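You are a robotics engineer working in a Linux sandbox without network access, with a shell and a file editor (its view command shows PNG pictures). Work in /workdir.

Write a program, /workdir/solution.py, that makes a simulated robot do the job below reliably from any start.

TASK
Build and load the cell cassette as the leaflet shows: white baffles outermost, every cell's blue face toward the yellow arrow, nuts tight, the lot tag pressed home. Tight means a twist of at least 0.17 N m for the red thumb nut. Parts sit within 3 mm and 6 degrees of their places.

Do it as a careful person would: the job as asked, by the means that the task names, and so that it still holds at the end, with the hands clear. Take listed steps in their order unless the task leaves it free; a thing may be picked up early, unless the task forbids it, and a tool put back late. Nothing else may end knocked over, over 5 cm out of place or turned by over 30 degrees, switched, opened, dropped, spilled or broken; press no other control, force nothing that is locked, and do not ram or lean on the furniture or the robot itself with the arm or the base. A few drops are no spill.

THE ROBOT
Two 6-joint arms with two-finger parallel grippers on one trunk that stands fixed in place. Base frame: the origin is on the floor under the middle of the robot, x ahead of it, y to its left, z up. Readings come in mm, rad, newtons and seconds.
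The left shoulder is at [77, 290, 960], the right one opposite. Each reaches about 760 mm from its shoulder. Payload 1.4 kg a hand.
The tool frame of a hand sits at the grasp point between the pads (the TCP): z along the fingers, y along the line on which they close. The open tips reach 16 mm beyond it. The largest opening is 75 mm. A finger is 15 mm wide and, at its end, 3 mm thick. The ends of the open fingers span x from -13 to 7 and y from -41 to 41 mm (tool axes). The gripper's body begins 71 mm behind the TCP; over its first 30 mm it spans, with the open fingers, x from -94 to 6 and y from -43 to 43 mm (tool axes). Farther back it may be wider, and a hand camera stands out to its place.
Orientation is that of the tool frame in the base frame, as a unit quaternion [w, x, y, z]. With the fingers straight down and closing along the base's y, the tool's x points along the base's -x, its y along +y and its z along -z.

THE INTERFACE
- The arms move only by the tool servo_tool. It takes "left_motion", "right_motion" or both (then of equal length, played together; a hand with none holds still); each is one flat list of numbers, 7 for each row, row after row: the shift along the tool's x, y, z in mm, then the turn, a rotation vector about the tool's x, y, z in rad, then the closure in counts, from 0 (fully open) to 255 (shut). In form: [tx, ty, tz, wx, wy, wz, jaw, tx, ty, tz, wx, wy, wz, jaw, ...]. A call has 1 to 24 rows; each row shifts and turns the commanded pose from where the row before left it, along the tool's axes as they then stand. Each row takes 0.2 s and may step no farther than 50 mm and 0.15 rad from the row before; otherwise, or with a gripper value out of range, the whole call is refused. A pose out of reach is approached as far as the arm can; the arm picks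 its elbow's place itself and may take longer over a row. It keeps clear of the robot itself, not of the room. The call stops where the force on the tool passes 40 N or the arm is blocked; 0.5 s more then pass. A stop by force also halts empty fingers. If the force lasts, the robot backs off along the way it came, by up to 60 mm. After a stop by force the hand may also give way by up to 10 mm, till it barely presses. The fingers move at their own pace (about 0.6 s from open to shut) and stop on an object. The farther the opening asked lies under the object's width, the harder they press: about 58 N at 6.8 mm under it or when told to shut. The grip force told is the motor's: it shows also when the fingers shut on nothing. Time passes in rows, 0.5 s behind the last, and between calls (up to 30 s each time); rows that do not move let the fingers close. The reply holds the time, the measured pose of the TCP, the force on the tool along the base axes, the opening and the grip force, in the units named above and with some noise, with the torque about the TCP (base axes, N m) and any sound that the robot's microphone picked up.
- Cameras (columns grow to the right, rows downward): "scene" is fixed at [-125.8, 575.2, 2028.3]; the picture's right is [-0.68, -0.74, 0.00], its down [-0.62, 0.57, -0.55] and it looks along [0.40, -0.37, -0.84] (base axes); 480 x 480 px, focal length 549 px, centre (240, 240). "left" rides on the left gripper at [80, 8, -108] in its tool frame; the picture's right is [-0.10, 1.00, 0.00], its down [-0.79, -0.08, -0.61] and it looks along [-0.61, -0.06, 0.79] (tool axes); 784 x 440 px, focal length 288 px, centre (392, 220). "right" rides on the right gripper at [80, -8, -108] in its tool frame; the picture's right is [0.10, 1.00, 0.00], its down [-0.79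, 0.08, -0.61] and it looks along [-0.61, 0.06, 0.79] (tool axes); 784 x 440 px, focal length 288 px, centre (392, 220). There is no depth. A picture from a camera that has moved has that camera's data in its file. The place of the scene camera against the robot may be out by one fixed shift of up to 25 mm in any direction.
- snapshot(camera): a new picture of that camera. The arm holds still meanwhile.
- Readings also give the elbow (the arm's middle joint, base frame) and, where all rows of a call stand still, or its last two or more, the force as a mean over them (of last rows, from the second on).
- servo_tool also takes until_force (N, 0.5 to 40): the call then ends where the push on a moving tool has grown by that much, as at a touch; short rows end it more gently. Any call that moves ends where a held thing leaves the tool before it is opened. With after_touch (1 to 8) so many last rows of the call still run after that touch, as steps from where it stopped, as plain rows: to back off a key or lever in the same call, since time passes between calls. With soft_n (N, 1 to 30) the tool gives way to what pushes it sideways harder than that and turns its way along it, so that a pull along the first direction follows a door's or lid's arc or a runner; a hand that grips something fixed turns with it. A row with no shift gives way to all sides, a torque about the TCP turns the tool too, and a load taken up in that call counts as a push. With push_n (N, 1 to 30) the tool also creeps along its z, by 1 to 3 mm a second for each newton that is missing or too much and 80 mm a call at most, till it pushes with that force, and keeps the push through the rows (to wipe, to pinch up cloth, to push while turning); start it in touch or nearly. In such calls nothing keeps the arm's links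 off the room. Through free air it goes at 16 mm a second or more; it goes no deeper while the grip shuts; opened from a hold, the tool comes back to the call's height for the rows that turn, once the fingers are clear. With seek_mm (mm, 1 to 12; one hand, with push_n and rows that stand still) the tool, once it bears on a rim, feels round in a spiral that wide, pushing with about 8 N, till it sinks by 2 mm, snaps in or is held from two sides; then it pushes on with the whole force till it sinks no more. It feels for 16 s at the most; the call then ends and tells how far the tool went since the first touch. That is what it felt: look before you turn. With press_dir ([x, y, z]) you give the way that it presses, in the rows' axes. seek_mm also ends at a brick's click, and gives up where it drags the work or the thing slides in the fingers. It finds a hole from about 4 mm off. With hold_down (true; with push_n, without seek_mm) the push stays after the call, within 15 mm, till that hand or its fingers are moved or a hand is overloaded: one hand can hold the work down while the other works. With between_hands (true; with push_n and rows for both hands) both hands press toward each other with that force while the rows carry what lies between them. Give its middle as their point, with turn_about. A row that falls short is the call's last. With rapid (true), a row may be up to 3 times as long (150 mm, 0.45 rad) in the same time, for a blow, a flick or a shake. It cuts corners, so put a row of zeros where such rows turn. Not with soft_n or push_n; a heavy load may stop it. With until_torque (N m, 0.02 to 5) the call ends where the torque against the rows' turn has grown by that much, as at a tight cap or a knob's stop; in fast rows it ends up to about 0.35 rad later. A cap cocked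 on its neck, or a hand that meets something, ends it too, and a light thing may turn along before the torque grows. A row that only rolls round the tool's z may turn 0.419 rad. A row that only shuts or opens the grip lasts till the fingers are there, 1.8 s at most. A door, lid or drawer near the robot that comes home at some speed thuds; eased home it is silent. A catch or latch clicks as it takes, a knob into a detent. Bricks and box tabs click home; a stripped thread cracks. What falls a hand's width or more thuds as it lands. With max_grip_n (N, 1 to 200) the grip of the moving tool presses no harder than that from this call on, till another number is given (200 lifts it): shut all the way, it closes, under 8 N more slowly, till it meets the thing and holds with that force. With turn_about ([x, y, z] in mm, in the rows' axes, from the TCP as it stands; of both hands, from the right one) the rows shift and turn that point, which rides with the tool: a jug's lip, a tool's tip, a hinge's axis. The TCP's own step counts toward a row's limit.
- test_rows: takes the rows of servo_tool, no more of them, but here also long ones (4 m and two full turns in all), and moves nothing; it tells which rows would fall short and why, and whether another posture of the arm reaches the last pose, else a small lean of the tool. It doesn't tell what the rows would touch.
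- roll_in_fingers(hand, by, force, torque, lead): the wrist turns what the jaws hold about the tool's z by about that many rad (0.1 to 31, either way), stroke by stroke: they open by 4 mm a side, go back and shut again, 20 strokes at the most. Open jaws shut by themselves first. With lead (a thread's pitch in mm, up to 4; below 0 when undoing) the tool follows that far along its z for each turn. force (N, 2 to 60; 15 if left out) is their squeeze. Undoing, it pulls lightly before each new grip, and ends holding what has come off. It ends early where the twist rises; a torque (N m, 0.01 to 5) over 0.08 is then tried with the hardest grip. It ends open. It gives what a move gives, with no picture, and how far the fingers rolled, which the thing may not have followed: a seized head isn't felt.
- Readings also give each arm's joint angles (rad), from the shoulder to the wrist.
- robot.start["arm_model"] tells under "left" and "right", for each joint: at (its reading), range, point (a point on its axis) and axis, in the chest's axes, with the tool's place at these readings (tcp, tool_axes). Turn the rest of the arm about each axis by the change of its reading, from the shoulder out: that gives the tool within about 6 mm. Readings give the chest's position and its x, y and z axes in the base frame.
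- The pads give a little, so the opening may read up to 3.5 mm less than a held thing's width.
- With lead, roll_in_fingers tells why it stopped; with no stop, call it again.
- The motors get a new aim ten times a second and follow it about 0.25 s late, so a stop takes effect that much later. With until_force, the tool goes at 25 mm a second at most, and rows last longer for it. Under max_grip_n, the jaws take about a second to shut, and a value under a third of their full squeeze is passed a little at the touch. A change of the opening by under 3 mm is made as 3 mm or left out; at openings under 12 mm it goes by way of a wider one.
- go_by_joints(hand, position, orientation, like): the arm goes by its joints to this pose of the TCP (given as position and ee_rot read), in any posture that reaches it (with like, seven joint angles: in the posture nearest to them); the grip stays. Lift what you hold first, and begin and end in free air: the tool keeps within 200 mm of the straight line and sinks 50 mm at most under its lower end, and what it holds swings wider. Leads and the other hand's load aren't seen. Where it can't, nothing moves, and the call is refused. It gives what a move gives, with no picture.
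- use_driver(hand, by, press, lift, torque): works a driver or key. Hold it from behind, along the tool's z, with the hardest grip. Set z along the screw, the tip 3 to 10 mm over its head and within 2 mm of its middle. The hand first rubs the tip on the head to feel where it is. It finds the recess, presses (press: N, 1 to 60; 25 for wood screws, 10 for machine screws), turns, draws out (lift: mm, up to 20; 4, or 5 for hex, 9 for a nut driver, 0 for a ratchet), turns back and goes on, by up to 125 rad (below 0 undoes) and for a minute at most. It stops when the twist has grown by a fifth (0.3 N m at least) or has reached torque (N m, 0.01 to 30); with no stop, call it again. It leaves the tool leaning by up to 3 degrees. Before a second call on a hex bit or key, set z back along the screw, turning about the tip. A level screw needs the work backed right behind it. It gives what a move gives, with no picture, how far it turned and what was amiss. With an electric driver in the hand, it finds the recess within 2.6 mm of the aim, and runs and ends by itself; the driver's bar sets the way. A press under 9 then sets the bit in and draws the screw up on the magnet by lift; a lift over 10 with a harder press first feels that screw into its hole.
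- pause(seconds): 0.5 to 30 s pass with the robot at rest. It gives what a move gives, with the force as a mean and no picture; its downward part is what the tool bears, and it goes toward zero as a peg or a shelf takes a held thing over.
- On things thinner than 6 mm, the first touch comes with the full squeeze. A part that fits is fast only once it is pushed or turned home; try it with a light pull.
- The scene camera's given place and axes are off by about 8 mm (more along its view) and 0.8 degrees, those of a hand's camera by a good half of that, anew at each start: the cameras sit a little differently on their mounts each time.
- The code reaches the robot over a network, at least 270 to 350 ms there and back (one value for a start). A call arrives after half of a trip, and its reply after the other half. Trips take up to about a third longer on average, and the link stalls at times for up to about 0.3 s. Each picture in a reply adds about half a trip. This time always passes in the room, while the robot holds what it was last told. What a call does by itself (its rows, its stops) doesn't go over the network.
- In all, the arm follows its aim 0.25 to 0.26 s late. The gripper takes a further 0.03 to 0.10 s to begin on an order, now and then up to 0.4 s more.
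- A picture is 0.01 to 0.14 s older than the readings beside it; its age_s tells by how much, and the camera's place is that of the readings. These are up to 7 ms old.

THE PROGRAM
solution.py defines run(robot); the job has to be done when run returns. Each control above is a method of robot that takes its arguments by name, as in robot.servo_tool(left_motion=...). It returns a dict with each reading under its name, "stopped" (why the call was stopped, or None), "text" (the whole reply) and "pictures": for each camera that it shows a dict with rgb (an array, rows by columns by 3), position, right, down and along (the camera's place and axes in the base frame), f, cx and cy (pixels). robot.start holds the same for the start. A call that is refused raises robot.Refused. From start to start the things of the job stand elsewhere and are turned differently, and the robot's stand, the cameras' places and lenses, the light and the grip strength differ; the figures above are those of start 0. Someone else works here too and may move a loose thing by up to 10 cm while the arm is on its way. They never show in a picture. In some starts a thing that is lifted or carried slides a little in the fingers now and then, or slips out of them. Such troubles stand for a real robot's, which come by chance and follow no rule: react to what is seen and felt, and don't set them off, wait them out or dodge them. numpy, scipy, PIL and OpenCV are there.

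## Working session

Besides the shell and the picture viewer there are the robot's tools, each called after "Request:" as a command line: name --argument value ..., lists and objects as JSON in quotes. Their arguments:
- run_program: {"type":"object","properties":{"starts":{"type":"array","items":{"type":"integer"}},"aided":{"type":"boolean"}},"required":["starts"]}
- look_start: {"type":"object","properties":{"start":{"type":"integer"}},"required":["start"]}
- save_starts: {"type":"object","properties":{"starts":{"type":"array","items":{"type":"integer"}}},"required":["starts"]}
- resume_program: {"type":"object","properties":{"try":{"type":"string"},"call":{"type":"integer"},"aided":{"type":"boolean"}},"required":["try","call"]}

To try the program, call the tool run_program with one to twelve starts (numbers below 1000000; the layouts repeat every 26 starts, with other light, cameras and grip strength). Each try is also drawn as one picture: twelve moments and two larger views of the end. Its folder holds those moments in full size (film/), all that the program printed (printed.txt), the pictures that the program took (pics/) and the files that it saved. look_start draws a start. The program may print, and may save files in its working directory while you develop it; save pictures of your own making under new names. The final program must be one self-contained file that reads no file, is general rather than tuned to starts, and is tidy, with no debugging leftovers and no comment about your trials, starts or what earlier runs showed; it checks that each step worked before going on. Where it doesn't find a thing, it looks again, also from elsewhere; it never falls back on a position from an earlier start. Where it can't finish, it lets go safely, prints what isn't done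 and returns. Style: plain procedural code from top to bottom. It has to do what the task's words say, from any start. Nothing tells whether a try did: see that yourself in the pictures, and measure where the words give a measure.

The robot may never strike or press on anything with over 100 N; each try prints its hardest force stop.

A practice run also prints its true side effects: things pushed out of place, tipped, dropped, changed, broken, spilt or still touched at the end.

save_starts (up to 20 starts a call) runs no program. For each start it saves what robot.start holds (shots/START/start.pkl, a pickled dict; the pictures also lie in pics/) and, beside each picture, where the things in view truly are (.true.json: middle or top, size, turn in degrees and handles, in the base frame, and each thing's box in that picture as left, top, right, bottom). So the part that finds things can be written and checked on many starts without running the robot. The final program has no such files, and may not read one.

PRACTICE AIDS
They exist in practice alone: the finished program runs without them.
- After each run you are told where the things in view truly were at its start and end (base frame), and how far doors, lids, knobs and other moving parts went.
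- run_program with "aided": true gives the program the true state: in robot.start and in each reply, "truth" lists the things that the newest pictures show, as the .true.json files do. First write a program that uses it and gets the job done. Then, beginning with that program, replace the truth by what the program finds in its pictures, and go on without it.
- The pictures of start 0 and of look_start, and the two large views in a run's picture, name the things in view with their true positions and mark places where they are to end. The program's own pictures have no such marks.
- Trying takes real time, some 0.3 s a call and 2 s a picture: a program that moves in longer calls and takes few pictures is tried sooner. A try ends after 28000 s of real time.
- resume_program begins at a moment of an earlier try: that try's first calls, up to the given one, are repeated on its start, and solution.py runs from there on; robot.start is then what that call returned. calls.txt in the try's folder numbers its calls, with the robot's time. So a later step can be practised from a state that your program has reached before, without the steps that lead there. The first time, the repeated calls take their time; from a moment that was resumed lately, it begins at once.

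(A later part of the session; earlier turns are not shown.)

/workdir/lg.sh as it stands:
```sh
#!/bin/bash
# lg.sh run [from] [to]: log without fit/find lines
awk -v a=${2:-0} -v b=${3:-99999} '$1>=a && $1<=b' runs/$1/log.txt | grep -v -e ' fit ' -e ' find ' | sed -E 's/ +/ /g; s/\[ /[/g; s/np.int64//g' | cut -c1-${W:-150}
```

```bash
cd /workdir && for s in 131 134 139; do echo == $s; W=160 ./lg.sh 037_start$s | grep -v "^ *$" | grep -E "TROUBLE|FOUND|STOPOVER|RAKE|HANDOVER|DRAGGED|CLEARED|POOR|NO SIDE|thud|jiggled" | cut -c1-120 | head -34; done
```

```text
== 131
22 73.1 STOPOVER tag left [341.69 429.54] 0
170 372.3 jiggled end plate 2 [-0.12 1.68 48.98]
177 388.6 jiggled end plate 2 [-0.04 1.05 37.51]
554 1201.7 POOR HOLD bar
555 1204.1 TROUBLE stopped in row 1 (right hand): the held thing left the tool; the commanded pose is now the measured o
566 1239.5 FOUND bar [307.88 -45.27 745.51] [0. 0.03 1. ]
576 1255.4 TEXT servo_tool heard: thud | stopped in row 7 (right hand): the held thing left the tool; the commanded pose
576 1258.5 TROUBLE stopped in row 7 (right hand): the held thing left the tool; the commanded pose is now the measured o
584 1285.0 FOUND bar [304.67 -48.52 745.91] [0. 0.05 1. ]
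== 134
22 83.0 STOPOVER tag left [347.18 565.67] 0
110 292.4 RAKE nut 2 bar left [585.53 154.43 903.42] [0.56 -0.46 -0.69] [501.92 222.65] [606.12 137.63]
122 326.8 HANDOVER bar right (array([[-0.33, -0.84, -0.43, 476.75],
137 364.8 RAKE nut 2 bar left [598.74 168.65 904.02] [0.48 -0.55 -0.68] [527.76 248.46] [617.26 147.83]
147 392.9 RAKED nut 2 False [676.11 80.15]
147 392.9 RAKE nut 2 bar left [566.33 137.7 903.97] [0.65 -0.34 -0.68] [529.04 157.25] [648.56 94.59]
159 425.1 RAKED nut 2 False [665.29 85.36]
159 425.1 HANDOVER bar left (array([[-0.21, -0.88, -0.42, 442.93],
187 496.6 STOPOVER nut 2 left [367.27 585.13] 0
312 798.6 STOPOVER bar left [457.4 559.41] 0
356 905.1 DRAGGED base [-0.85 7.1 -0.09 -0.03 -0. 1.97] [1.9 0.64 0.43 -1.05 -0.28 1.15]
356 905.1 STOPOVER comb 1 left [548.02 243.88] 0
400 1025.6 jiggled comb 1 [0.75 -1.64 13.63 0.74 -0.39 12.95]
465 1178.3 jiggled baffle 2 [0.11 2.71 54.83 1.03 2.69 56.76]
472 1199.2 jiggled baffle 2 [-1.73 4.05 57.64 -0.72 4.03 59.85]
479 1219.9 jiggled baffle 2 [-0.72 4.98 57.6 0.63 4.96 59.56]
586 1446.4 jiggled cell 2 [-0.83 4.46 58.54 -0.36 4.44 60.25]
592 1460.5 jiggled cell 2 [-0.6 0.26 59.87 -0.51 0.26 60.15]
603 1487.0 jiggled cell 2 [-0.29 0.54 1.66 0.01 0.54 2.12]
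990 2382.5 jiggled nut 1 [2.41 2.04 10.68]
== 139
22 75.3 STOPOVER tag left [388.33 464.78] 0
109 256.4 STOPOVER nut 1 left [402.2 496.88] 0
202 459.1 jiggled end plate 1 [0.15 -0.6 1.29]
238 533.6 STOPOVER comb 1 left [495.67 373.09] 0
292 642.1 STOPOVER nut 2 right [353.88 -14.36] 0
343 759.1 DRAGGED rack [0.4 4.61 -0.05 -0.01 0.02 2.6 ] [1.61 3.04 0.33 0.08 -0.19 2.16]
377 834.1 STOPOVER bar left [488.87 395.06] 0
398 894.1 STOPOVER nut 2 left [410.61 282.68] 0
442 994.2 DRAGGED base [2.35 4.51 0.01 -0.03 -0.01 1.2 ] [1.36 1.69 -1.76 -0.93 0.02 1.27]
454 1020.6 POOR HOLD baffle 2
533 1199.7 jiggled cell 1 [-0.62 1.66 55.59 -0.34 1.66 56.8 ]
540 1215.2 jiggled cell 1 [-1.68 2.44 56.19 -1.1 2.43 57. ]
546 1230.9 jiggled cell 1 [0.02 -1.69 53.62 0.43 -1.69 53.26]
646 1434.5 jiggled cell 3 [0.21 2.27 57.67 0.95 2.26 59.04]
652 1446.5 jiggled cell 3 [-0.92 1.88 58.3 -0.43 1.88 58.8 ]
658 1461.5 jiggled cell 3 [-1.81 3.7 58.53 -1.03 3.69 60.03]
673 1490.4 jiggled cell 3 [-0.51 3.15 56.43 0.57 3.14 57.55]
679 1504.1 jiggled cell 3 [-0.97 -1.19 58.53 -0.56 -1.19 58.63]
791 1727.9 DRAGGED rack [-1.58 -0.87 0.02 -0.03 0.03 -0.99] [-0.28 -1.1 -0.85 -0.35 0.26 -0.67]
824 1816.6 jiggled bar [1.18 -0.8 3.1 1.17 0.07 4.64]
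```

```bash
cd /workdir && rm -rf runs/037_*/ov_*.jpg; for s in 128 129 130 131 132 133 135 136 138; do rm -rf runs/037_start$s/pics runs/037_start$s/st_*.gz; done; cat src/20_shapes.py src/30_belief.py
```

```text
# ---------------------------------------------------------------- models

COLOURS = ("dark", "white", "teal", "red", "yellow", "blue", "table", "grey")


def box(x0, x1, y0, y1, z0, z1):
    return list(itertools.product((x0, x1), (y0, y1), (z0, z1)))


def slab(x, y, z0, z1):
    return box(-x, x, -y, y, z0, z1)


def tooth(x0, x1, y0, y1, z0, z1, cut0, cut1, rise):
    """A box whose top edges at both x ends are chamfered."""
    return box(x0, x1, y0, y1, z0, z1 - rise) + [(x, y, z1) for x in (x0 + cut0, x1 - cut1) for y in (y0, y1)]


def across(points):
    return [(y, x, z) for x, y, z in points]


def circle(x, y, z, radius, n=24):
    return [(x + radius * math.cos(a), y + radius * math.sin(a), z) for a in np.arange(n) * 2 * math.pi / n]


def rod(x, radius, z0, z1, n=24):
    return circle(x, 0, z0, radius, n) + circle(x, 0, z1, radius, n)


def teeth(y0, y1, z0, z1, end=100.0, bevel=3):
    """A row of teeth that leaves nine slots."""
    return [tooth(max(22 * k + 2.5, -end), min(22 * k + 19.5, end), y0, y1, z0, z1,
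                  3 if k > -5 else bevel, 3 if k < 4 else bevel, 4) for k in range(-5, 5)]


def inside(planes, points, margin=1e-6):
    return (points @ planes[:, :3].T + planes[:, 3] < margin).all(1)


def skin(points, gap):
    """Points all over the surface of a convex solid, about a gap apart."""
    hull = ConvexHull(np.array(points, float))
    found = []
    for a, b, c in hull.points[hull.simplices]:
        n = math.ceil(max(norm(a - b), norm(b - c), norm(c - a)) / gap * 2)
        i, j = np.tril_indices(n + 1)
        found.append(a + np.outer(i / n, b - a) + np.outer(j / n, c - b))
    found = np.concatenate([hull.points] + found)
    return found[np.unique((found / gap).round(), axis=0, return_index=True)[1]]


def model(solids, marks=(), step=4.0, sharp=0.85):
    """Prepares a model from convex solids and drawn outlines, each given as (points, colour).

    A colour may be a dict by face normal. The edges are sampled; each sample has a probe inside
    both of its faces, where the picture should show that face's colour.
    """
    hulls = [ConvexHull(np.array(points, float)) for points, _ in solids]
    planes = [np.unique(hull.equations.round(7), axis=0) for hull in hulls]
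    lines = []
    for hull, (_, colour) in zip(hulls, solids):
        for i, j in np.ndindex(hull.neighbors.shape):
            other = hull.neighbors[i, j]
            normals = hull.equations[[i, other], :3]
            if other > i and normals[0] @ normals[1] < 0.99999:
                a, b = hull.points[np.delete(hull.simplices[i], j)]
                inward = np.cross(normals, b - a) / norm(b - a)
                inward *= -np.sign((inward * normals[::-1]).sum(1))[:, None]
                paint = [colour.get(tuple(n.round().astype(int))) if isinstance(colour, dict) else colour
                         for n in normals]
                inward *= np.minimum(((hull.points - a) @ inward.T).max(0) / 2, 7)[:, None]
                lines.append((a, b, normals, inward, paint, False))
    for points, colour in marks:
        points = np.array(points, float)
        for a, b in zip(points, np.roll(points, -1, 0)):
            inward = 2 * np.cross((0, 0, 1), b - a) / norm(b - a)
            lines.append((a, b, np.eye(3)[[2, 2]], np.array([inward, inward]), [colour, None], True))
    rows = []
    for a, b, normals, inward, paint, drawn in lines:
        n = max(1, round(norm(b - a) / step))
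        paint = [COLOURS.index(c) if c else -1 for c in paint]
        rows += [(a + (b - a) * (k + 0.5) / n, (b - a) / n, normals, inward, paint, drawn) for k in range(n)]
    at, along, normals, inward, paint, drawn = (np.array(column) for column in zip(*rows))
    ring = [at + 0.2 * (math.cos(a) * normals[:, 0] + math.sin(a) * inward[:, 0] / norm(inward[:, :1]))
            for a in np.arange(24) * math.pi / 12 + 0.01]
    buried = sum(np.any([inside(p, r) for p in planes], 0).astype(int) for r in ring)
    smooth = ~drawn & ((normals[:, 0] * normals[:, 1]).sum(1) > sharp)
    keep = drawn | (buried < 12) | (~smooth & (buried > 12) & (buried < 23))
    probes = at[:, None] + inward
    covered = np.any([inside(p, (probes + 0.2 * normals).reshape(-1, 3)) for p in planes], 0)
    paint[covered.reshape(-1, 2)] = -1
    boxes = np.array([(hull.min_bound, hull.max_bound) for hull in hulls])
    return {"at": at[keep], "along": along[keep], "normals": normals[keep], "probes": probes[keep],
            "paint": paint[keep], "smooth": smooth[keep], "planes": planes, "boxes": boxes,
            "low": boxes.min((0, 1)), "high": boxes.max((0, 1)), "solids": [hull.points for hull in hulls],
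            "skin": np.concatenate([skin(hull.points, 2.5 * step) for hull in hulls])}


def base_model():
    solids = [(box(-156, 130, -84, 84, 0, 10), "dark"), (box(-156, -126, -84, 84, 10, 16), "dark")]
    for k in (-1, 1):
        solids += [(t, None) for t in teeth(35 * k, 45 * k, 10, 20)]
        solids.append((rod(STUD * k, 3, 10, STUD_TOP - 0.9, 16), None))
        for x in (-STUD, STUD):
            solids.append((tooth(x + 6.5, x + 11.5, 48 * k, 72 * k, 10, 16, 2.5, 0, 3), None))
            solids.append((tooth(x - 11.5, x - 6.5, 48 * k, 72 * k, 10, 16, 0, 2.5, 3), None))
    label = [(-154, -5, 16.1), (-128, -5, 16.1), (-128, 45.4, 16.1), (-154, 45.4, 16.1)]
    return model(solids, [(label, "yellow"), (circle(*TAG_HOLE, 16.1, 4.4, 12), None)])


def finger_model(k):
    """A finger whose pad lies in the plane y = 0 and whose back is on the side k."""
    tip = [(7.3, 3, 14.5), (7.3, 0, 14.8), (-3.9, 3, 14.7), (-3.9, 0, 15), (-16.7, 0, 0.3), (-16.7, 3, 0.3)]
    knuckle = [(7.4, 7.7, -12.6), (7.4, 0, -12.6), (-28.4, 0.8, -12.6)]
    root = [(7.6, 25.2, -54.9), (7.3, 25.4, -65.9), (7.3, 0, -65.9), (-57, 25.2, -66.6), (-67, 3.3, -55), (-67, 3.3, -66)]
    return model([(np.array(solid) * (1, k, 1), "dark") for solid in (tip + knuckle, knuckle + root)], step=2, sharp=-2)


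STUD, STUD_TOP, PITCH, TAG_HOLE = 114.0, 101.0, 22.0, (-141.3, -55.3)
UP, UNDER, FRONT, BACK = (0, 0, 1), (0, 0, -1), (-1, 0, 0), (1, 0, 0)
PALE = {UP: "white", UNDER: "white", FRONT: "grey", BACK: "grey"}
MODELS = {
    "base": base_model(),
    "rack": model([(slab(104, 70, 0, 8), "dark")]
                  + [(t, None) for k in (-1, 1) for t in teeth(40 * k, 50 * k, 8, 30, bevel=0)]),
    "stand": model([(slab(45, 60, 0, 8), "dark")] + [(box(x + 6.5 * i, x + 12.5 * i, 28 * k, 52 * k, 8, 23.5), "dark")
                                                     for x, i, k in itertools.product((-27, 27), (-1, 1), (-1, 1))]),
    "block": model([(slab(18, 18, 0, 16), "dark")], [(circle(0, 0, 16.1, 4.9, 12), None)], step=3),
    "end plate": model([(solid, PALE) for solid in (
        slab(6, 84, 0, 44), across(tooth(-65, 65, -6, 6, 44, 66, 2, 2, 3)), across(tooth(76, 84, -6, 6, 44, 66, 2, 0, 3)),
        across(tooth(-84, -76, -6, 6, 44, 66, 0, 2, 3)))], [(circle(0, 0, 66.1, 3.8, 12), None)], step=3),
    "comb": model([(solid, "teal") for solid in [box(-124, 124, -8.9, 0.6, 0, 14)] + teeth(0.6, 9, 0, 14, 101.5)], step=3),
    "cell": model([(slab(1.5, 64, 0, 64), {**PALE, FRONT: "blue"})], step=3),
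    "baffle": model([(slab(1.5, 64, 0, 64), PALE)], step=3),
    "bar": model([(slab(128, 11, 0, 10), "dark")], [(circle(k * STUD, 0, 10.1, 3.8, 12), None) for k in (-1, 1)]),
    "nut": model([(rod(0, 12.5, 5, 14), "red"), (rod(0, 6.5, 0, 5, 16), None)],
                 [(circle(0, 0, 14.1, 3.7, 12), None)], step=3),
    "tag": model([(rod(0, 8.4, 0.3, 13.7), "yellow"),
                  (rod(0, 3.8, -9, 0.3, 16) + circle(0, 0, -10, 3, 16), "yellow")], step=2),
}


# ---------------------------------------------------------------- what is known, and how well

parent, local, shape, place_in_state = {}, {}, {}, {}
arm_error = {hand: np.zeros(15) for hand in HANDS}
joints, seen_from, table_colour, listed_mount, listed_shift = {}, {}, {}, {}, {}
state = {"cov": np.zeros((0, 0)), "leaflet": [], "snapped": False, "reserve": 0.15, "tag reserve": 0.12}
ARM_SPREAD = np.r_[np.full(6, 3.5 * DEG), np.full(3, 2 * DEG), spread(40, 0.5)]
ARM_MISFIT = spread(1.0, 0.2)


def joint_error(q, e):
    """By how much the links stand off the joint readings q, through offsets and sag."""
    upper, fore = np.sin(q[..., 1:2]) - 0.5, np.sin(q[..., 1:2] + q[..., 2:3] - FOREARM_BEND) - 0.9
    return e[:6] + upper * (0, e[6], 0, 0, 0, 0) + fore * (0, e[7], e[8], 0, 0, 0)


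def trunk_error(e):
    return shift(60, 0, 960) @ twist(e[9:]) @ shift(-60, 0, -960)


def true_tool(hand, q, error=None):
    """Where the TCP truly is at these joint readings."""
    e = arm_error[hand] if error is None else error
    return trunk_error(e) @ forward(hand, q + joint_error(q, e))


def joints_for(hand, tool):
    """The joint readings at which the TCP is truly at this pose, or at each of many."""
    e = arm_error[hand]
    q = links = backward(hand, inverse(trunk_error(e)) @ tool @ inverse(local[hand]))
    for _ in range(3):
        q = links - joint_error(q, e)
    return q


def set_joints(hand, q):
    joints[hand] = q
    local[hand + " arm"] = true_tool(hand, q)


def world(name):
    return local[name] if parent[name] is None else world(parent[name]) @ local[name]


def middle(name):
    return carry(world(name), (shape[name]["low"] + shape[name]["high"]) / 2)


def lineage(name):
    return [] if name is None else [name] + lineage(parent[name])


def root(name):
    return lineage(name)[-1]


def family(name):
    """The things that are modelled and ride on this one, itself included."""
    return [n for n in shape if name in lineage(n)]


def put(name, holder, pose, sigma=0.0, about=None):
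    """Sets a thing's pose in its holder's frame and forgets what was known of it."""
    if name not in place_in_state:
        size, n = (15 if name.endswith(" arm") else 6), len(state["cov"])
        place_in_state[name] = slice(n, n + size)
        state["cov"] = np.pad(state["cov"], (0, size))
    parent[name], local[name] = holder, pose
    state["cov"][place_in_state[name], :] = state["cov"][:, place_in_state[name]] = 0
    loosen(name, sigma, about)


def loosen(name, sigma, about=None):
    """Adds uncertainty to a thing, along its own axes or those of a frame given in the world."""
    part = place_in_state[name]
    added = np.eye(part.stop - part.start) * np.square(sigma)
    if about is not None:
        a = adjoint(inverse(world(name)) @ about)
        added = a @ added @ a.T
    state["cov"][part, part] += added


def loosen_on_table(name, mm, degrees):
    loosen(name, spread((mm, mm, 0.1), (0.03, 0.03, degrees)), shift(*world(name)[:3, 3]))


def remember():
    return dict(local), dict(arm_error), state["cov"].copy()


def restore(memory):
    local.update(memory[0])
    arm_error.update(memory[1])
    state["cov"] = memory[2].copy()


def nudge(step):
    for name, part in place_in_state.items():
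        if name.endswith(" arm"):
            hand = name.split()[0]
            arm_error[hand] = arm_error[hand] + step[part]
            set_joints(hand, joints[hand])
        elif step[part].any():
            local[name] = local[name] @ twist(step[part])


def arm_jacobian(hand):
    back = inverse(local[hand + " arm"])
    columns = []
    for e in np.eye(15) * 1e-5:
        d = back @ true_tool(hand, joints[hand], arm_error[hand] + e)
        columns.append(np.r_[d[:3, 3], d[2, 1], d[0, 2], d[1, 0]] / 1e-5)
    return np.array(columns).T


def arm_jacobians():
    return {hand + " arm": arm_jacobian(hand) for hand in HANDS}


def sensitivity(name, eye, arms):
    """How each number of the state moves a thing against a camera, as a twist in the thing's frame."""
    a, back = np.zeros((6, len(state["cov"]))), inverse(world(name))
    for sign, leaf in ((1, name), (-1, eye)):
        for node in lineage(leaf):
            block = sign * adjoint(back @ world(node))
            a[:, place_in_state[node]] += block @ arms[node] if node in arms else block
    return a


def tie(name, eye, arms):
    """Lets a thing's place on the table share the doubt about the camera that it was read from."""
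    level, part = adjoint(inverse(world(name)) @ shift(*world(name)[:3, 3])), place_in_state[name]
    f = np.eye(len(state["cov"]))
    f[part] -= level @ np.diag([1, 1, 0, 0, 0, 1]) @ np.linalg.inv(level) @ sensitivity(name, eye, arms)
    state["cov"] = f @ state["cov"] @ f.T


def set_opening(hand, width):
    for k, name in ((1, " finger a"), (-1, " finger b")):
        local[hand + name] = shift(y=k * SIDE[hand] * width / 2)


def kind(name):
    return name.rstrip(" 0123456789")


def add(name, holder, pose, sigma=0.0, body=None):
    shape[name] = body or MODELS[kind(name)]
    put(name, holder, pose, sigma)


def relabel(name, symmetry):
    """Gives a thing another pose in which it looks the same."""
    part, change = place_in_state[name], adjoint(inverse(symmetry))
    local[name] = local[name] @ symmetry
    state["cov"][part, :] = change @ state["cov"][part, :]
    state["cov"][:, part] = state["cov"][:, part] @ change.T


def usual_joints(hand):
    return backward(hand, tool_at(400, 220 * SIDE[hand], 860))


def doubt_arm(hand, share):
    """An arm's errors may turn the tool by degrees, but they shift the TCP only a little."""
    put(hand + " arm", None, np.eye(4), share * ARM_SPREAD)
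    set_joints(hand, usual_joints(hand))
    part = place_in_state[hand + " arm"]
    cov, slope = state["cov"][part, part], arm_jacobian(hand)[:3]
    cov -= cov @ slope.T @ np.linalg.solve(slope @ cov @ slope.T + (7 * share) ** 2 * np.eye(3), slope @ cov)


def recentre():
    """Shifts and turns all that is known so that both TCPs are about where the robot reads them."""
    believed = np.array([true_tool(hand, usual_joints(hand))[:3, 3] for hand in HANDS])
    dx, dy, _ = believed[0] - believed[1]
    move = shift(400) @ turn(Z, math.atan2(dx, dy)) @ shift(*-believed.mean(0)[:2])
    for hand in HANDS:
        e = arm_error[hand]
        arm_error[hand] = np.r_[e[:9], untwist(shift(-60, 0, -960) @ move @ trunk_error(e) @ shift(60, 0, 960))]
        doubt_arm(hand, 0.4)
    for name in shape:
        if parent[name] is None:
            put(name, None, move @ local[name])
            loosen_on_table(name, 8, 2)


def add_hand(hand):
    s = SIDE[hand]
    doubt_arm(hand, 1.0)
    put(hand, hand + " arm", np.eye(4))
    put(hand + " eye", hand, listed_mount[hand], spread((5, 5, 7), 0.6))
    add(hand + " finger a", hand, np.eye(4), body=finger_model(s))
    add(hand + " finger b", hand, np.eye(4), body=finger_model(-s))
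    for finger, k in ((" a", s), (" b", -s)):
        heel = [(x, y * k, z) for x, z, thick in ((-44, -27, 12), (-94, -52, 22), (-94, -66, 22), (-50, -66, 22))
                for y in (0, thick)]
        add(hand + " heel" + finger, hand + " finger" + finger, np.eye(4), body=model([(heel, None)], step=2))
    add(hand + " carriage", hand + " finger a", np.eye(4), body=model([(box(-50, 10, -37 * s, 23 * s, -77, -66), None)]))
    add(hand + " body", hand, np.eye(4), body=model([(box(-94, 9, -43, 43, -240, -73), None),
                                                     (box(9, 62, 2 * s, 14 * s, -132, -120), None)], step=5))
    add(hand + " camera", hand + " eye", np.eye(4), body=model([(slab(14, 14, -26, -2), None)]))
```

Request:
run_program --starts '[140,141,142,143,144,145,146,147,148,149,150,151]'

```text
start 140: the program ran to its end; ended at 2684 s after 1195 calls; force stops 1, the hardest at 40 N; side effects: none; picture: runs/038_start140/film.png
truly, at the start (base frame, mm): cassette base middle [556.0, 55.0, 790.0], turned 83.0 degrees; end plate middle [569.0, 436.0, 781.0], turned -112.0 degrees; side comb middle [498.0, 256.0, 747.0], turned 3.0 degrees; end plate middle [548.0, 386.0, 781.0], turned -112.0 degrees; side comb middle [504.0, 301.0, 747.0], turned 0.0 degrees; baffle plate middle [608.0, -194.0, 780.0], turned -76.0 degrees; half-cut solar cell middle [459.0, -231.0, 780.0], turned -76.0 degrees; half-cut solar cell middle [480.0, -226.0, 780.0], turned -76.0 degrees; half-cut solar cell middle [502.0, -221.0, 780.0], turned -76.0 degrees; half-cut solar cell middle [523.0, -215.0, 780.0], turned -76.0 degrees; half-cut solar cell middle [544.0, -210.0, 780.0], turned -76.0 degrees; half-cut solar cell middle [566.0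, -205.0, 780.0], turned -76.0 degrees; half-cut solar cell middle [587.0, -199.0, 780.0], turned -76.0 degrees; baffle plate middle [630.0, -189.0, 780.0], turned -76.0 degrees; locking bar middle [363.0, -44.0, 745.0], turned -82.0 degrees; red thumb nut middle [380.0, -292.0, 747.0], turned -140.0 degrees
truly, at the end (base frame, mm): cassette base middle [424.0, 41.0, 790.0], turned 93.0 degrees; end plate middle [430.0, -60.0, 783.0], turned -87.0 degrees; side comb middle [490.0, 59.0, 801.0], turned 93.0 degrees; end plate middle [416.0, 168.0, 783.0], turned -87.0 degrees; side comb middle [357.0, 51.0, 801.0], turned -87.0 degrees; baffle plate middle [429.0, -33.0, 782.0], turned 3.0 degrees; half-cut solar cell middle [421.0, 99.0, 782.0], turned 3.0 degrees; half-cut solar cell middle [426.0, -12.0, 782.0], turned 4.0 degrees; half-cut solar cell middle [427.0, 11.0, 782.0], turned 3.0 degrees; half-cut solar cell middle [425.0, 55.0, 782.0], turned 3.0 degrees; half-cut solar cell middle [420.0, 120.0, 782.0], turned 3.0 degrees; half-cut solar cell middle [426.0, 33.0, 782.0], turned 3.0 degrees; half-cut solar cell middle [423.0, 77.0, 782.0], turned 3.0 degrees; baffle plate middle [419.0, 143.0, 782.0], turned 3.0 degrees; locking bar middle [424.0, 55.0, 821.0], turned -87.0 degrees; red thumb nut middle [417.0, 168.0, 833.0], turned -53.0 degrees
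Trying again: no place for bar
The cassette is built and loaded.

start 141: the program ran to its end; ended at 1699 s after 714 calls; force stops 0; side effects: none; picture: runs/038_start141/film.png
truly, at the start (base frame, mm): cassette base middle [530.0, -63.0, 790.0], turned -76.0 degrees; end plate middle [575.0, 318.0, 781.0], turned -76.0 degrees; side comb middle [490.0, 127.0, 747.0], turned -1.0 degrees; end plate middle [589.0, 266.0, 781.0], turned -76.0 degrees; side comb middle [464.0, 199.0, 747.0], turned 3.0 degrees; baffle plate middle [576.0, -372.0, 780.0], turned -100.0 degrees; half-cut solar cell middle [424.0, -344.0, 780.0], turned -100.0 degrees; half-cut solar cell middle [446.0, -348.0, 780.0], turned -100.0 degrees; half-cut solar cell middle [467.0, -352.0, 780.0], turned -100.0 degrees; half-cut solar cell middle [489.0, -356.0, 780.0], turned -100.0 degrees; half-cut solar cell middle [511.0, -360.0, 780.0], turned -100.0 degrees; half-cut solar cell middle [532.0, -364.0, 780.0], turned -100.0 degrees; half-cut solar cell middle [554.0, -368.0, 780.0], turned -100.0 degrees; baffle plate middle [597.0, -375.0, 780.0], turned -100.0 degrees; locking bar middle [340.0, -43.0, 745.0], turned -97.0 degrees; red thumb nut middle [752.0, -265.0, 747.0], turned -24.0 degrees
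truly, at the end (base frame, mm): cassette base middle [442.0, 11.0, 790.0], turned -108.0 degrees; end plate middle [474.0, 107.0, 783.0], turned -108.0 degrees; side comb middle [374.0, 20.0, 801.0], turned -108.0 degrees; end plate middle [401.0, -109.0, 783.0], turned -108.0 degrees; side comb middle [501.0, -22.0, 801.0], turned 71.0 degrees; baffle plate middle [410.0, -85.0, 782.0], turned 161.0 degrees; half-cut solar cell middle [436.0, -1.0, 782.0], turned 162.0 degrees; half-cut solar cell middle [416.0, -63.0, 782.0], turned 162.0 degrees; half-cut solar cell middle [431.0, -22.0, 782.0], turned 161.0 degrees; half-cut solar cell middle [444.0, 20.0, 782.0], turned 161.0 degrees; half-cut solar cell middle [459.0, 62.0, 782.0], turned 162.0 degrees; half-cut solar cell middle [451.0, 41.0, 782.0], turned 161.0 degrees; half-cut solar cell middle [424.0, -43.0, 782.0], turned 162.0 degrees; baffle plate middle [466.0, 83.0, 782.0], turned 162.0 degrees; locking bar middle [696.0, 56.0, 745.0], turned 79.0 degrees; red thumb nut middle [679.0, -289.0, 747.0], turned -25.0 degrees
Trying again: comb 1 is not where it was
Giving up: no way to mount bar
Not done: bar, nut 1, nut 2

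start 142: the program ran to its end; ended at 2781 s after 1229 calls; force stops 0; side effects: none; picture: runs/038_start142/film.png
truly, at the start (base frame, mm): cassette base middle [493.0, 109.0, 790.0], turned 70.0 degrees; end plate middle [531.0, 481.0, 781.0], turned -63.0 degrees; side comb middle [460.0, 299.0, 747.0], turned 0.0 degrees; end plate middle [556.0, 433.0, 781.0], turned -63.0 degrees; side comb middle [510.0, 356.0, 747.0], turned 179.0 degrees; baffle plate middle [571.0, -152.0, 780.0], turned -88.0 degrees; half-cut solar cell middle [417.0, -157.0, 780.0], turned -88.0 degrees; half-cut solar cell middle [439.0, -157.0, 780.0], turned -88.0 degrees; half-cut solar cell middle [461.0, -156.0, 780.0], turned -88.0 degrees; half-cut solar cell middle [483.0, -155.0, 780.0], turned -88.0 degrees; half-cut solar cell middle [505.0, -154.0, 780.0], turned -88.0 degrees; half-cut solar cell middle [527.0, -153.0, 780.0], turned -88.0 degrees; half-cut solar cell middle [549.0, -153.0, 780.0], turned -88.0 degrees; baffle plate middle [593.0, -151.0, 780.0], turned -88.0 degrees; locking bar middle [291.0, 55.0, 745.0], turned -89.0 degrees; red thumb nut middle [357.0, -198.0, 747.0], turned -151.0 degrees
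truly, at the end (base frame, mm): cassette base middle [494.0, 109.0, 790.0], turned 70.0 degrees; end plate middle [458.0, 14.0, 783.0], turned -110.0 degrees; side comb middle [561.0, 99.0, 801.0], turned 70.0 degrees; end plate middle [538.0, 228.0, 783.0], turned -110.0 degrees; side comb middle [435.0, 144.0, 801.0], turned -110.0 degrees; baffle plate middle [468.0, 39.0, 782.0], turned 160.0 degrees; half-cut solar cell middle [507.0, 141.0, 782.0], turned -20.0 degrees; half-cut solar cell middle [522.0, 182.0, 782.0], turned -20.0 degrees; half-cut solar cell middle [499.0, 121.0, 782.0], turned -20.0 degrees; half-cut solar cell middle [491.0, 100.0, 782.0], turned -20.0 degrees; half-cut solar cell middle [484.0, 79.0, 782.0], turned -20.0 degrees; half-cut solar cell middle [514.0, 162.0, 782.0], turned -20.0 degrees; half-cut solar cell middle [476.0, 59.0, 782.0], turned -20.0 degrees; baffle plate middle [530.0, 204.0, 782.0], turned -20.0 degrees; locking bar middle [498.0, 121.0, 821.0], turned 70.0 degrees; red thumb nut middle [458.0, 14.0, 833.0], turned -46.0 degrees
Trying again: stopped in row 6 (left hand): the held thing left the tool; the commanded pose is now the measured one
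The cassette is built and loaded.

start 143: the program ran to its end; ended at 2918 s after 1209 calls; force stops 0; side effects: none; picture: runs/038_start143/film.png
truly, at the start (base frame, mm): cassette base middle [450.0, 123.0, 790.0], turned -89.0 degrees; end plate middle [486.0, 481.0, 781.0], turned -78.0 degrees; side comb middle [629.0, 164.0, 747.0], turned -93.0 degrees; end plate middle [497.0, 429.0, 781.0], turned -78.0 degrees; side comb middle [390.0, 349.0, 747.0], turned -8.0 degrees; baffle plate middle [584.0, -200.0, 780.0], turned -89.0 degrees; half-cut solar cell middle [430.0, -202.0, 780.0], turned -89.0 degrees; half-cut solar cell middle [452.0, -202.0, 780.0], turned -89.0 degrees; half-cut solar cell middle [474.0, -202.0, 780.0], turned -89.0 degrees; half-cut solar cell middle [496.0, -201.0, 780.0], turned -89.0 degrees; half-cut solar cell middle [518.0, -201.0, 780.0], turned -89.0 degrees; half-cut solar cell middle [540.0, -201.0, 780.0], turned -89.0 degrees; half-cut solar cell middle [562.0, -200.0, 780.0], turned -89.0 degrees; baffle plate middle [606.0, -200.0, 780.0], turned -89.0 degrees; locking bar middle [572.0, 136.0, 745.0], turned 89.0 degrees; red thumb nut middle [294.0, 101.0, 747.0], turned -150.0 degrees
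truly, at the end (base frame, mm): cassette base middle [357.0, 56.0, 790.0], turned -97.0 degrees; end plate middle [369.0, 156.0, 783.0], turned -97.0 degrees; side comb middle [422.0, 36.0, 801.0], turned 83.0 degrees; end plate middle [342.0, -70.0, 783.0], turned -97.0 degrees; side comb middle [289.0, 51.0, 801.0], turned -97.0 degrees; baffle plate middle [346.0, -44.0, 782.0], turned 173.0 degrees; half-cut solar cell middle [358.0, 66.0, 782.0], turned 173.0 degrees; half-cut solar cell middle [354.0, 43.0, 782.0], turned 173.0 degrees; half-cut solar cell middle [347.0, -22.0, 782.0], turned 173.0 degrees; half-cut solar cell middle [349.0, 0.0, 782.0], turned 173.0 degrees; half-cut solar cell middle [361.0, 87.0, 782.0], turned 173.0 degrees; half-cut solar cell middle [353.0, 22.0, 782.0], turned 173.0 degrees; half-cut solar cell middle [364.0, 109.0, 782.0], turned 174.0 degrees; baffle plate middle [365.0, 131.0, 782.0], turned 173.0 degrees; locking bar middle [355.0, 43.0, 821.0], turned 83.0 degrees; red thumb nut middle [342.0, -70.0, 833.0], turned 90.0 degrees
The cassette is built and loaded.

start 144: the program ran to its end; ended at 3501 s after 856 calls; force stops 0; side effects: none; picture: runs/038_start144/film.png
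truly, at the start (base frame, mm): cassette base middle [596.0, -44.0, 790.0], turned 2.0 degrees; end plate middle [565.0, 260.0, 781.0], turned -90.0 degrees; side comb middle [489.0, 127.0, 747.0], turned 14.0 degrees; end plate middle [565.0, 206.0, 781.0], turned -90.0 degrees; side comb middle [571.0, 380.0, 747.0], turned 8.0 degrees; baffle plate middle [604.0, -348.0, 780.0], turned -73.0 degrees; half-cut solar cell middle [457.0, -393.0, 780.0], turned -73.0 degrees; half-cut solar cell middle [478.0, -387.0, 780.0], turned -73.0 degrees; half-cut solar cell middle [499.0, -380.0, 780.0], turned -73.0 degrees; half-cut solar cell middle [520.0, -374.0, 780.0], turned -73.0 degrees; half-cut solar cell middle [541.0, -367.0, 780.0], turned -73.0 degrees; half-cut solar cell middle [562.0, -361.0, 780.0], turned -73.0 degrees; half-cut solar cell middle [583.0, -354.0, 780.0], turned -73.0 degrees; baffle plate middle [625.0, -341.0, 780.0], turned -73.0 degrees; locking bar middle [408.0, -72.0, 745.0], turned -92.0 degrees; red thumb nut middle [465.0, -183.0, 747.0], turned 111.0 degrees
truly, at the end (base frame, mm): cassette base middle [520.0, -33.0, 790.0], turned 66.0 degrees; end plate middle [479.0, -125.0, 783.0], turned -114.0 degrees; side comb middle [586.0, -48.0, 801.0], turned 66.0 degrees; end plate middle [571.0, 83.0, 783.0], turned -114.0 degrees; side comb middle [464.0, 5.0, 801.0], turned -114.0 degrees; baffle plate middle [604.0, -348.0, 780.0], turned -73.0 degrees; half-cut solar cell middle [457.0, -393.0, 780.0], turned -73.0 degrees; half-cut solar cell middle [478.0, -387.0, 780.0], turned -73.0 degrees; half-cut solar cell middle [499.0, -380.0, 780.0], turned -73.0 degrees; half-cut solar cell middle [520.0, -374.0, 780.0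], turned -73.0 degrees; half-cut solar cell middle [541.0, -367.0, 780.0], turned -73.0 degrees; half-cut solar cell middle [562.0, -361.0, 780.0], turned -73.0 degrees; half-cut solar cell middle [583.0, -354.0, 780.0], turned -73.0 degrees; baffle plate middle [625.0, -341.0, 780.0], turned -73.0 degrees; red thumb nut middle [408.0, -514.0, 747.0], turned 16.0 degrees; red thumb nut middle [493.0, -232.0, 747.0], turned 177.0 degrees
          ^^^^^^^^^^^^^^^^^^^^^^^^^^^^
SystemError: dev cap

start 145: the program ran to its end; ended at 2622 s after 1181 calls; force stops 0; side effects: none; picture: runs/038_start145/film.png
truly, at the start (base frame, mm): cassette base middle [549.0, 159.0, 790.0], turned -73.0 degrees; end plate middle [505.0, 476.0, 781.0], turned -83.0 degrees; side comb middle [497.0, 568.0, 747.0], turned 165.0 degrees; end plate middle [512.0, 422.0, 781.0], turned -83.0 degrees; side comb middle [526.0, 367.0, 747.0], turned -3.0 degrees; baffle plate middle [619.0, -159.0, 780.0], turned -93.0 degrees; half-cut solar cell middle [465.0, -152.0, 780.0], turned -93.0 degrees; half-cut solar cell middle [487.0, -153.0, 780.0], turned -93.0 degrees; half-cut solar cell middle [509.0, -154.0, 780.0], turned -93.0 degrees; half-cut solar cell middle [531.0, -155.0, 780.0], turned -93.0 degrees; half-cut solar cell middle [553.0, -156.0, 780.0], turned -93.0 degrees; half-cut solar cell middle [575.0, -157.0, 780.0], turned -93.0 degrees; half-cut solar cell middle [597.0, -158.0, 780.0], turned -93.0 degrees; baffle plate middle [641.0, -160.0, 780.0], turned -93.0 degrees; locking bar middle [368.0, 53.0, 745.0], turned -94.0 degrees; red thumb nut middle [494.0, -47.0, 747.0], turned -51.0 degrees
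truly, at the end (base frame, mm): cassette base middle [486.0, 122.0, 790.0], turned -65.0 degrees; end plate middle [443.0, 214.0, 783.0], turned -65.0 degrees; side comb middle [552.0, 140.0, 801.0], turned 115.0 degrees; end plate middle [541.0, 8.0, 783.0], turned -64.0 degrees; side comb middle [431.0, 83.0, 801.0], turned -65.0 degrees; baffle plate middle [531.0, 32.0, 782.0], turned -155.0 degrees; half-cut solar cell middle [483.0, 131.0, 782.0], turned -155.0 degrees; half-cut solar cell middle [519.0, 51.0, 782.0], turned -155.0 degrees; half-cut solar cell middle [512.0, 73.0, 782.0], turned -155.0 degrees; half-cut solar cell middle [501.0, 91.0, 782.0], turned -155.0 degrees; half-cut solar cell middle [473.0, 151.0, 782.0], turned -155.0 degrees; half-cut solar cell middle [464.0, 171.0, 782.0], turned -155.0 degrees; half-cut solar cell middle [492.0, 112.0, 782.0], turned -155.0 degrees; baffle plate middle [454.0, 191.0, 782.0], turned -155.0 degrees; locking bar middle [491.0, 110.0, 821.0], turned -65.0 degrees; red thumb nut middle [443.0, 214.0, 833.0], turned -19.0 degrees
Trying again: baffle 2 is not where it was
Trying again: bar is not where it was
The cassette is built and loaded.

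start 146: the program ran to its end; ended at 2452 s after 1081 calls; force stops 0; side effects: none; picture: runs/038_start146/film.png
truly, at the start (base frame, mm): cassette base middle [583.0, -40.0, 790.0], turned 84.0 degrees; end plate middle [668.0, 283.0, 781.0], turned -77.0 degrees; side comb middle [573.0, 152.0, 747.0], turned 2.0 degrees; end plate middle [680.0, 230.0, 781.0], turned -77.0 degrees; side comb middle [557.0, 403.0, 747.0], turned -9.0 degrees; baffle plate middle [585.0, -304.0, 780.0], turned -54.0 degrees; half-cut solar cell middle [461.0, -395.0, 780.0], turned -54.0 degrees; half-cut solar cell middle [479.0, -382.0, 780.0], turned -54.0 degrees; half-cut solar cell middle [497.0, -369.0, 780.0], turned -54.0 degrees; half-cut solar cell middle [514.0, -356.0, 780.0], turned -54.0 degrees; half-cut solar cell middle [532.0, -343.0, 780.0], turned -54.0 degrees; half-cut solar cell middle [550.0, -330.0, 780.0], turned -54.0 degrees; half-cut solar cell middle [568.0, -317.0, 780.0], turned -54.0 degrees; baffle plate middle [603.0, -291.0, 780.0], turned -54.0 degrees; locking bar middle [439.0, -28.0, 745.0], turned 84.0 degrees; red thumb nut middle [391.0, -191.0, 747.0], turned 20.0 degrees
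truly, at the end (base frame, mm): cassette base middle [429.0, -31.0, 790.0], turned 90.0 degrees; end plate middle [429.0, 96.0, 783.0], turned -90.0 degrees; side comb middle [363.0, -17.0, 801.0], turned -90.0 degrees; end plate middle [430.0, -133.0, 783.0], turned -90.0 degrees; side comb middle [496.0, -18.0, 801.0], turned 90.0 degrees; baffle plate middle [429.0, -106.0, 782.0], turned 0.0 degrees; half-cut solar cell middle [429.0, -84.0, 782.0], turned 0.0 degrees; half-cut solar cell middle [428.0, -62.0, 782.0], turned 0.0 degrees; half-cut solar cell middle [428.0, -40.0, 782.0], turned 0.0 degrees; half-cut solar cell middle [428.0, -18.0, 782.0], turned 0.0 degrees; half-cut solar cell middle [429.0, 26.0, 782.0], turned 0.0 degrees; half-cut solar cell middle [429.0, 4.0, 782.0], turned 0.0 degrees; half-cut solar cell middle [429.0, 48.0, 782.0], turned -1.0 degrees; baffle plate middle [428.0, 70.0, 782.0], turned 0.0 degrees; locking bar middle [429.0, -18.0, 821.0], turned 90.0 degrees; red thumb nut middle [429.0, -132.0, 833.0], turned 17.0 degrees
The cassette is built and loaded.

start 147: the program ran to its end; ended at 2408 s after 1024 calls; force stops 0; side effects: none; picture: runs/038_start147/film.png
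truly, at the start (base frame, mm): cassette base middle [483.0, 75.0, 790.0], turned 92.0 degrees; end plate middle [483.0, 449.0, 781.0], turned -71.0 degrees; side comb middle [390.0, 259.0, 747.0], turned -1.0 degrees; end plate middle [500.0, 398.0, 781.0], turned -71.0 degrees; side comb middle [453.0, 329.0, 747.0], turned 180.0 degrees; baffle plate middle [536.0, -170.0, 780.0], turned -90.0 degrees; half-cut solar cell middle [382.0, -170.0, 780.0], turned -90.0 degrees; half-cut solar cell middle [404.0, -170.0, 780.0], turned -90.0 degrees; half-cut solar cell middle [426.0, -170.0, 780.0], turned -90.0 degrees; half-cut solar cell middle [448.0, -170.0, 780.0], turned -90.0 degrees; half-cut solar cell middle [470.0, -170.0, 780.0], turned -90.0 degrees; half-cut solar cell middle [492.0, -170.0, 780.0], turned -90.0 degrees; half-cut solar cell middle [514.0, -170.0, 780.0], turned -90.0 degrees; baffle plate middle [558.0, -170.0, 780.0], turned -90.0 degrees; locking bar middle [338.0, 47.0, 745.0], turned -92.0 degrees; red thumb nut middle [296.0, -135.0, 747.0], turned 35.0 degrees
truly, at the end (base frame, mm): cassette base middle [358.0, 58.0, 790.0], turned 91.0 degrees; end plate middle [357.0, 185.0, 783.0], turned -89.0 degrees; side comb middle [291.0, 70.0, 801.0], turned -90.0 degrees; end plate middle [359.0, -43.0, 783.0], turned -90.0 degrees; side comb middle [425.0, 71.0, 801.0], turned 90.0 degrees; baffle plate middle [358.0, -17.0, 782.0], turned 0.0 degrees; half-cut solar cell middle [359.0, 137.0, 782.0], turned 1.0 degrees; half-cut solar cell middle [356.0, 115.0, 782.0], turned 0.0 degrees; half-cut solar cell middle [357.0, 93.0, 782.0], turned 0.0 degrees; half-cut solar cell middle [357.0, 6.0, 782.0], turned 0.0 degrees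; half-cut solar cell middle [357.0, 28.0, 782.0], turned 0.0 degrees; half-cut solar cell middle [356.0, 49.0, 782.0], turned 0.0 degrees; half-cut solar cell middle [357.0, 71.0, 782.0], turned 0.0 degrees; baffle plate middle [359.0, 159.0, 782.0], turned -180.0 degrees; locking bar middle [357.0, 72.0, 821.0], turned -90.0 degrees; red thumb nut middle [359.0, -43.0, 833.0], turned 148.0 degrees
The cassette is built and loaded.

start 148: the program ran to its end; ended at 2518 s after 1099 calls; force stops 0; side effects: none; picture: runs/038_start148/film.png
truly, at the start (base frame, mm): cassette base middle [503.0, -82.0, 790.0], turned 82.0 degrees; end plate middle [527.0, 332.0, 781.0], turned -59.0 degrees; side comb middle [454.0, 134.0, 747.0], turned 4.0 degrees; end plate middle [555.0, 286.0, 781.0], turned -59.0 degrees; side comb middle [583.0, 196.0, 747.0], turned -8.0 degrees; baffle plate middle [455.0, -338.0, 780.0], turned -68.0 degrees; half-cut solar cell middle [313.0, -396.0, 780.0], turned -68.0 degrees; half-cut solar cell middle [333.0, -388.0, 780.0], turned -68.0 degrees; half-cut solar cell middle [354.0, -379.0, 780.0], turned -68.0 degrees; half-cut solar cell middle [374.0, -371.0, 780.0], turned -68.0 degrees; half-cut solar cell middle [394.0, -363.0, 780.0], turned -68.0 degrees; half-cut solar cell middle [415.0, -354.0, 780.0], turned -68.0 degrees; half-cut solar cell middle [435.0, -346.0, 780.0], turned -68.0 degrees; baffle plate middle [476.0, -330.0, 780.0], turned -68.0 degrees; locking bar middle [307.0, -51.0, 745.0], turned -87.0 degrees; red thumb nut middle [362.0, -220.0, 747.0], turned 53.0 degrees
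truly, at the end (base frame, mm): cassette base middle [412.0, -30.0, 790.0], turned 81.0 degrees; end plate middle [432.0, 96.0, 783.0], turned -99.0 degrees; side comb middle [480.0, -27.0, 801.0], turned 81.0 degrees; end plate middle [395.0, -130.0, 783.0], turned -99.0 degrees; side comb middle [348.0, -5.0, 801.0], turned -99.0 degrees; baffle plate middle [400.0, -103.0, 782.0], turned -9.0 degrees; half-cut solar cell middle [407.0, -60.0, 782.0], turned -9.0 degrees; half-cut solar cell middle [418.0, 5.0, 782.0], turned -9.0 degrees; half-cut solar cell middle [403.0, -82.0, 782.0], turned -9.0 degrees; half-cut solar cell middle [411.0, -39.0, 782.0], turned -9.0 degrees; half-cut solar cell middle [415.0, -17.0, 782.0], turned -9.0 degrees; half-cut solar cell middle [422.0, 27.0, 782.0], turned -9.0 degrees; half-cut solar cell middle [425.0, 48.0, 782.0], turned -9.0 degrees; baffle plate middle [428.0, 70.0, 782.0], turned -9.0 degrees; locking bar middle [414.0, -16.0, 821.0], turned -99.0 degrees; red thumb nut middle [395.0, -130.0, 833.0], turned 136.0 degrees
The cassette is built and loaded.

start 149: the program ran to its end; ended at 2948 s after 1307 calls; force stops 0; side effects: none; picture: runs/038_start149/film.png
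truly, at the start (base frame, mm): cassette base middle [539.0, -56.0, 790.0], turned -88.0 degrees; end plate middle [512.0, 348.0, 781.0], turned -69.0 degrees; side comb middle [519.0, 221.0, 747.0], turned -2.0 degrees; end plate middle [531.0, 297.0, 781.0], turned -69.0 degrees; side comb middle [564.0, 162.0, 747.0], turned 180.0 degrees; baffle plate middle [576.0, -307.0, 780.0], turned -82.0 degrees; half-cut solar cell middle [423.0, -328.0, 780.0], turned -82.0 degrees; half-cut solar cell middle [445.0, -325.0, 780.0], turned -82.0 degrees; half-cut solar cell middle [467.0, -322.0, 780.0], turned -82.0 degrees; half-cut solar cell middle [489.0, -319.0, 780.0], turned -82.0 degrees; half-cut solar cell middle [510.0, -316.0, 780.0], turned -82.0 degrees; half-cut solar cell middle [532.0, -313.0, 780.0], turned -82.0 degrees; half-cut solar cell middle [554.0, -310.0, 780.0], turned -82.0 degrees; baffle plate middle [597.0, -304.0, 780.0], turned -82.0 degrees; locking bar middle [380.0, 46.0, 745.0], turned -102.0 degrees; red thumb nut middle [396.0, -113.0, 747.0], turned -9.0 degrees
truly, at the end (base frame, mm): cassette base middle [493.0, -54.0, 790.0], turned 155.0 degrees; end plate middle [585.0, -96.0, 783.0], turned 156.0 degrees; side comb middle [453.0, -109.0, 801.0], turned -24.0 degrees; end plate middle [377.0, -1.0, 783.0], turned 155.0 degrees; side comb middle [508.0, 13.0, 801.0], turned 156.0 degrees; baffle plate middle [400.0, -14.0, 782.0], turned 66.0 degrees; half-cut solar cell middle [441.0, -30.0, 782.0], turned 65.0 degrees; half-cut solar cell middle [481.0, -47.0, 782.0], turned 65.0 degrees; half-cut solar cell middle [502.0, -56.0, 782.0], turned 66.0 degrees; half-cut solar cell middle [521.0, -67.0, 782.0], turned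 65.0 degrees; half-cut solar cell middle [421.0, -21.0, 782.0], turned 66.0 degrees; half-cut solar cell middle [461.0, -39.0, 782.0], turned 65.0 degrees; half-cut solar cell middle [542.0, -74.0, 782.0], turned 66.0 degrees; baffle plate middle [561.0, -84.0, 782.0], turned 65.0 degrees; locking bar middle [481.0, -48.0, 821.0], turned 155.0 degrees; red thumb nut middle [378.0, -1.0, 833.0], turned 97.0 degrees
Trying again: no place for comb 2
The cassette is built and loaded.

start 150: the program ran to its end; ended at 2221 s after 979 calls; force stops 0; side effects: none; picture: runs/038_start150/film.png
truly, at the start (base frame, mm): cassette base middle [478.0, 29.0, 790.0], turned -89.0 degrees; end plate middle [665.0, 414.0, 781.0], turned -84.0 degrees; side comb middle [540.0, 230.0, 747.0], turned -8.0 degrees; end plate middle [670.0, 360.0, 781.0], turned -84.0 degrees; side comb middle [576.0, 304.0, 747.0], turned 178.0 degrees; baffle plate middle [530.0, -250.0, 780.0], turned -107.0 degrees; half-cut solar cell middle [383.0, -204.0, 780.0], turned -107.0 degrees; half-cut solar cell middle [404.0, -211.0, 780.0], turned -107.0 degrees; half-cut solar cell middle [425.0, -217.0, 780.0], turned -107.0 degrees; half-cut solar cell middle [446.0, -224.0, 780.0], turned -107.0 degrees; half-cut solar cell middle [467.0, -231.0, 780.0], turned -107.0 degrees; half-cut solar cell middle [488.0, -237.0, 780.0], turned -107.0 degrees; half-cut solar cell middle [509.0, -244.0, 780.0], turned -107.0 degrees; baffle plate middle [551.0, -257.0, 780.0], turned -107.0 degrees; locking bar middle [332.0, 119.0, 745.0], turned -87.0 degrees; red thumb nut middle [652.0, -94.0, 747.0], turned -115.0 degrees
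truly, at the end (base frame, mm): cassette base middle [477.0, 29.0, 790.0], turned -89.0 degrees; end plate middle [479.0, -99.0, 783.0], turned -89.0 degrees; side comb middle [411.0, 16.0, 801.0], turned -89.0 degrees; end plate middle [476.0, 130.0, 783.0], turned -89.0 degrees; side comb middle [544.0, 18.0, 801.0], turned 91.0 degrees; baffle plate middle [479.0, -72.0, 782.0], turned -179.0 degrees; half-cut solar cell middle [478.0, -28.0, 782.0], turned -179.0 degrees; half-cut solar cell middle [476.0, 82.0, 782.0], turned -179.0 degrees; half-cut solar cell middle [477.0, 38.0, 782.0], turned -179.0 degrees; half-cut solar cell middle [479.0, 16.0, 782.0], turned -179.0 degrees; half-cut solar cell middle [477.0, 60.0, 782.0], turned -179.0 degrees; half-cut solar cell middle [479.0, -50.0, 782.0], turned -179.0 degrees; half-cut solar cell middle [477.0, -6.0, 782.0], turned -179.0 degrees; baffle plate middle [478.0, 104.0, 782.0], turned -179.0 degrees; locking bar middle [477.0, 15.0, 821.0], turned -89.0 degrees; red thumb nut middle [479.0, -98.0, 833.0], turned 138.0 degrees
The cassette is built and loaded.

start 151: the program ran to its end; ended at 2692 s after 1151 calls; force stops 0; side effects: none; picture: runs/038_start151/film.png
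truly, at the start (base frame, mm): cassette base middle [483.0, 55.0, 790.0], turned -86.0 degrees; end plate middle [556.0, 421.0, 781.0], turned -73.0 degrees; side comb middle [555.0, 237.0, 747.0], turned -2.0 degrees; end plate middle [571.0, 369.0, 781.0], turned -73.0 degrees; side comb middle [469.0, 288.0, 747.0], turned -3.0 degrees; baffle plate middle [594.0, -235.0, 780.0], turned -75.0 degrees; half-cut solar cell middle [445.0, -275.0, 780.0], turned -75.0 degrees; half-cut solar cell middle [466.0, -269.0, 780.0], turned -75.0 degrees; half-cut solar cell middle [488.0, -264.0, 780.0], turned -75.0 degrees; half-cut solar cell middle [509.0, -258.0, 780.0], turned -75.0 degrees; half-cut solar cell middle [530.0, -252.0, 780.0], turned -75.0 degrees; half-cut solar cell middle [551.0, -246.0, 780.0], turned -75.0 degrees; half-cut solar cell middle [573.0, -241.0, 780.0], turned -75.0 degrees; baffle plate middle [615.0, -229.0, 780.0], turned -75.0 degrees; locking bar middle [357.0, 70.0, 745.0], turned -90.0 degrees; red thumb nut middle [683.0, -110.0, 747.0], turned -45.0 degrees
truly, at the end (base frame, mm): cassette base middle [482.0, 55.0, 790.0], turned -85.0 degrees; end plate middle [475.0, 156.0, 783.0], turned -86.0 degrees; side comb middle [550.0, 47.0, 801.0], turned 94.0 degrees; end plate middle [492.0, -73.0, 783.0], turned -85.0 degrees; side comb middle [417.0, 37.0, 801.0], turned -86.0 degrees; baffle plate middle [491.0, -46.0, 782.0], turned -176.0 degrees; half-cut solar cell middle [489.0, -2.0, 782.0], turned -176.0 degrees; half-cut solar cell middle [481.0, 86.0, 782.0], turned -176.0 degrees; half-cut solar cell middle [487.0, 20.0, 782.0], turned -176.0 degrees; half-cut solar cell middle [483.0, 64.0, 782.0], turned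 -176.0 degrees; half-cut solar cell middle [485.0, 42.0, 782.0], turned -176.0 degrees; half-cut solar cell middle [480.0, 108.0, 782.0], turned -176.0 degrees; half-cut solar cell middle [490.0, -23.0, 782.0], turned -176.0 degrees; baffle plate middle [478.0, 130.0, 782.0], turned -176.0 degrees; locking bar middle [483.0, 41.0, 821.0], turned -85.0 degrees; red thumb nut middle [474.0, 155.0, 833.0], turned -87.0 degrees
The cassette is built and loaded.
```

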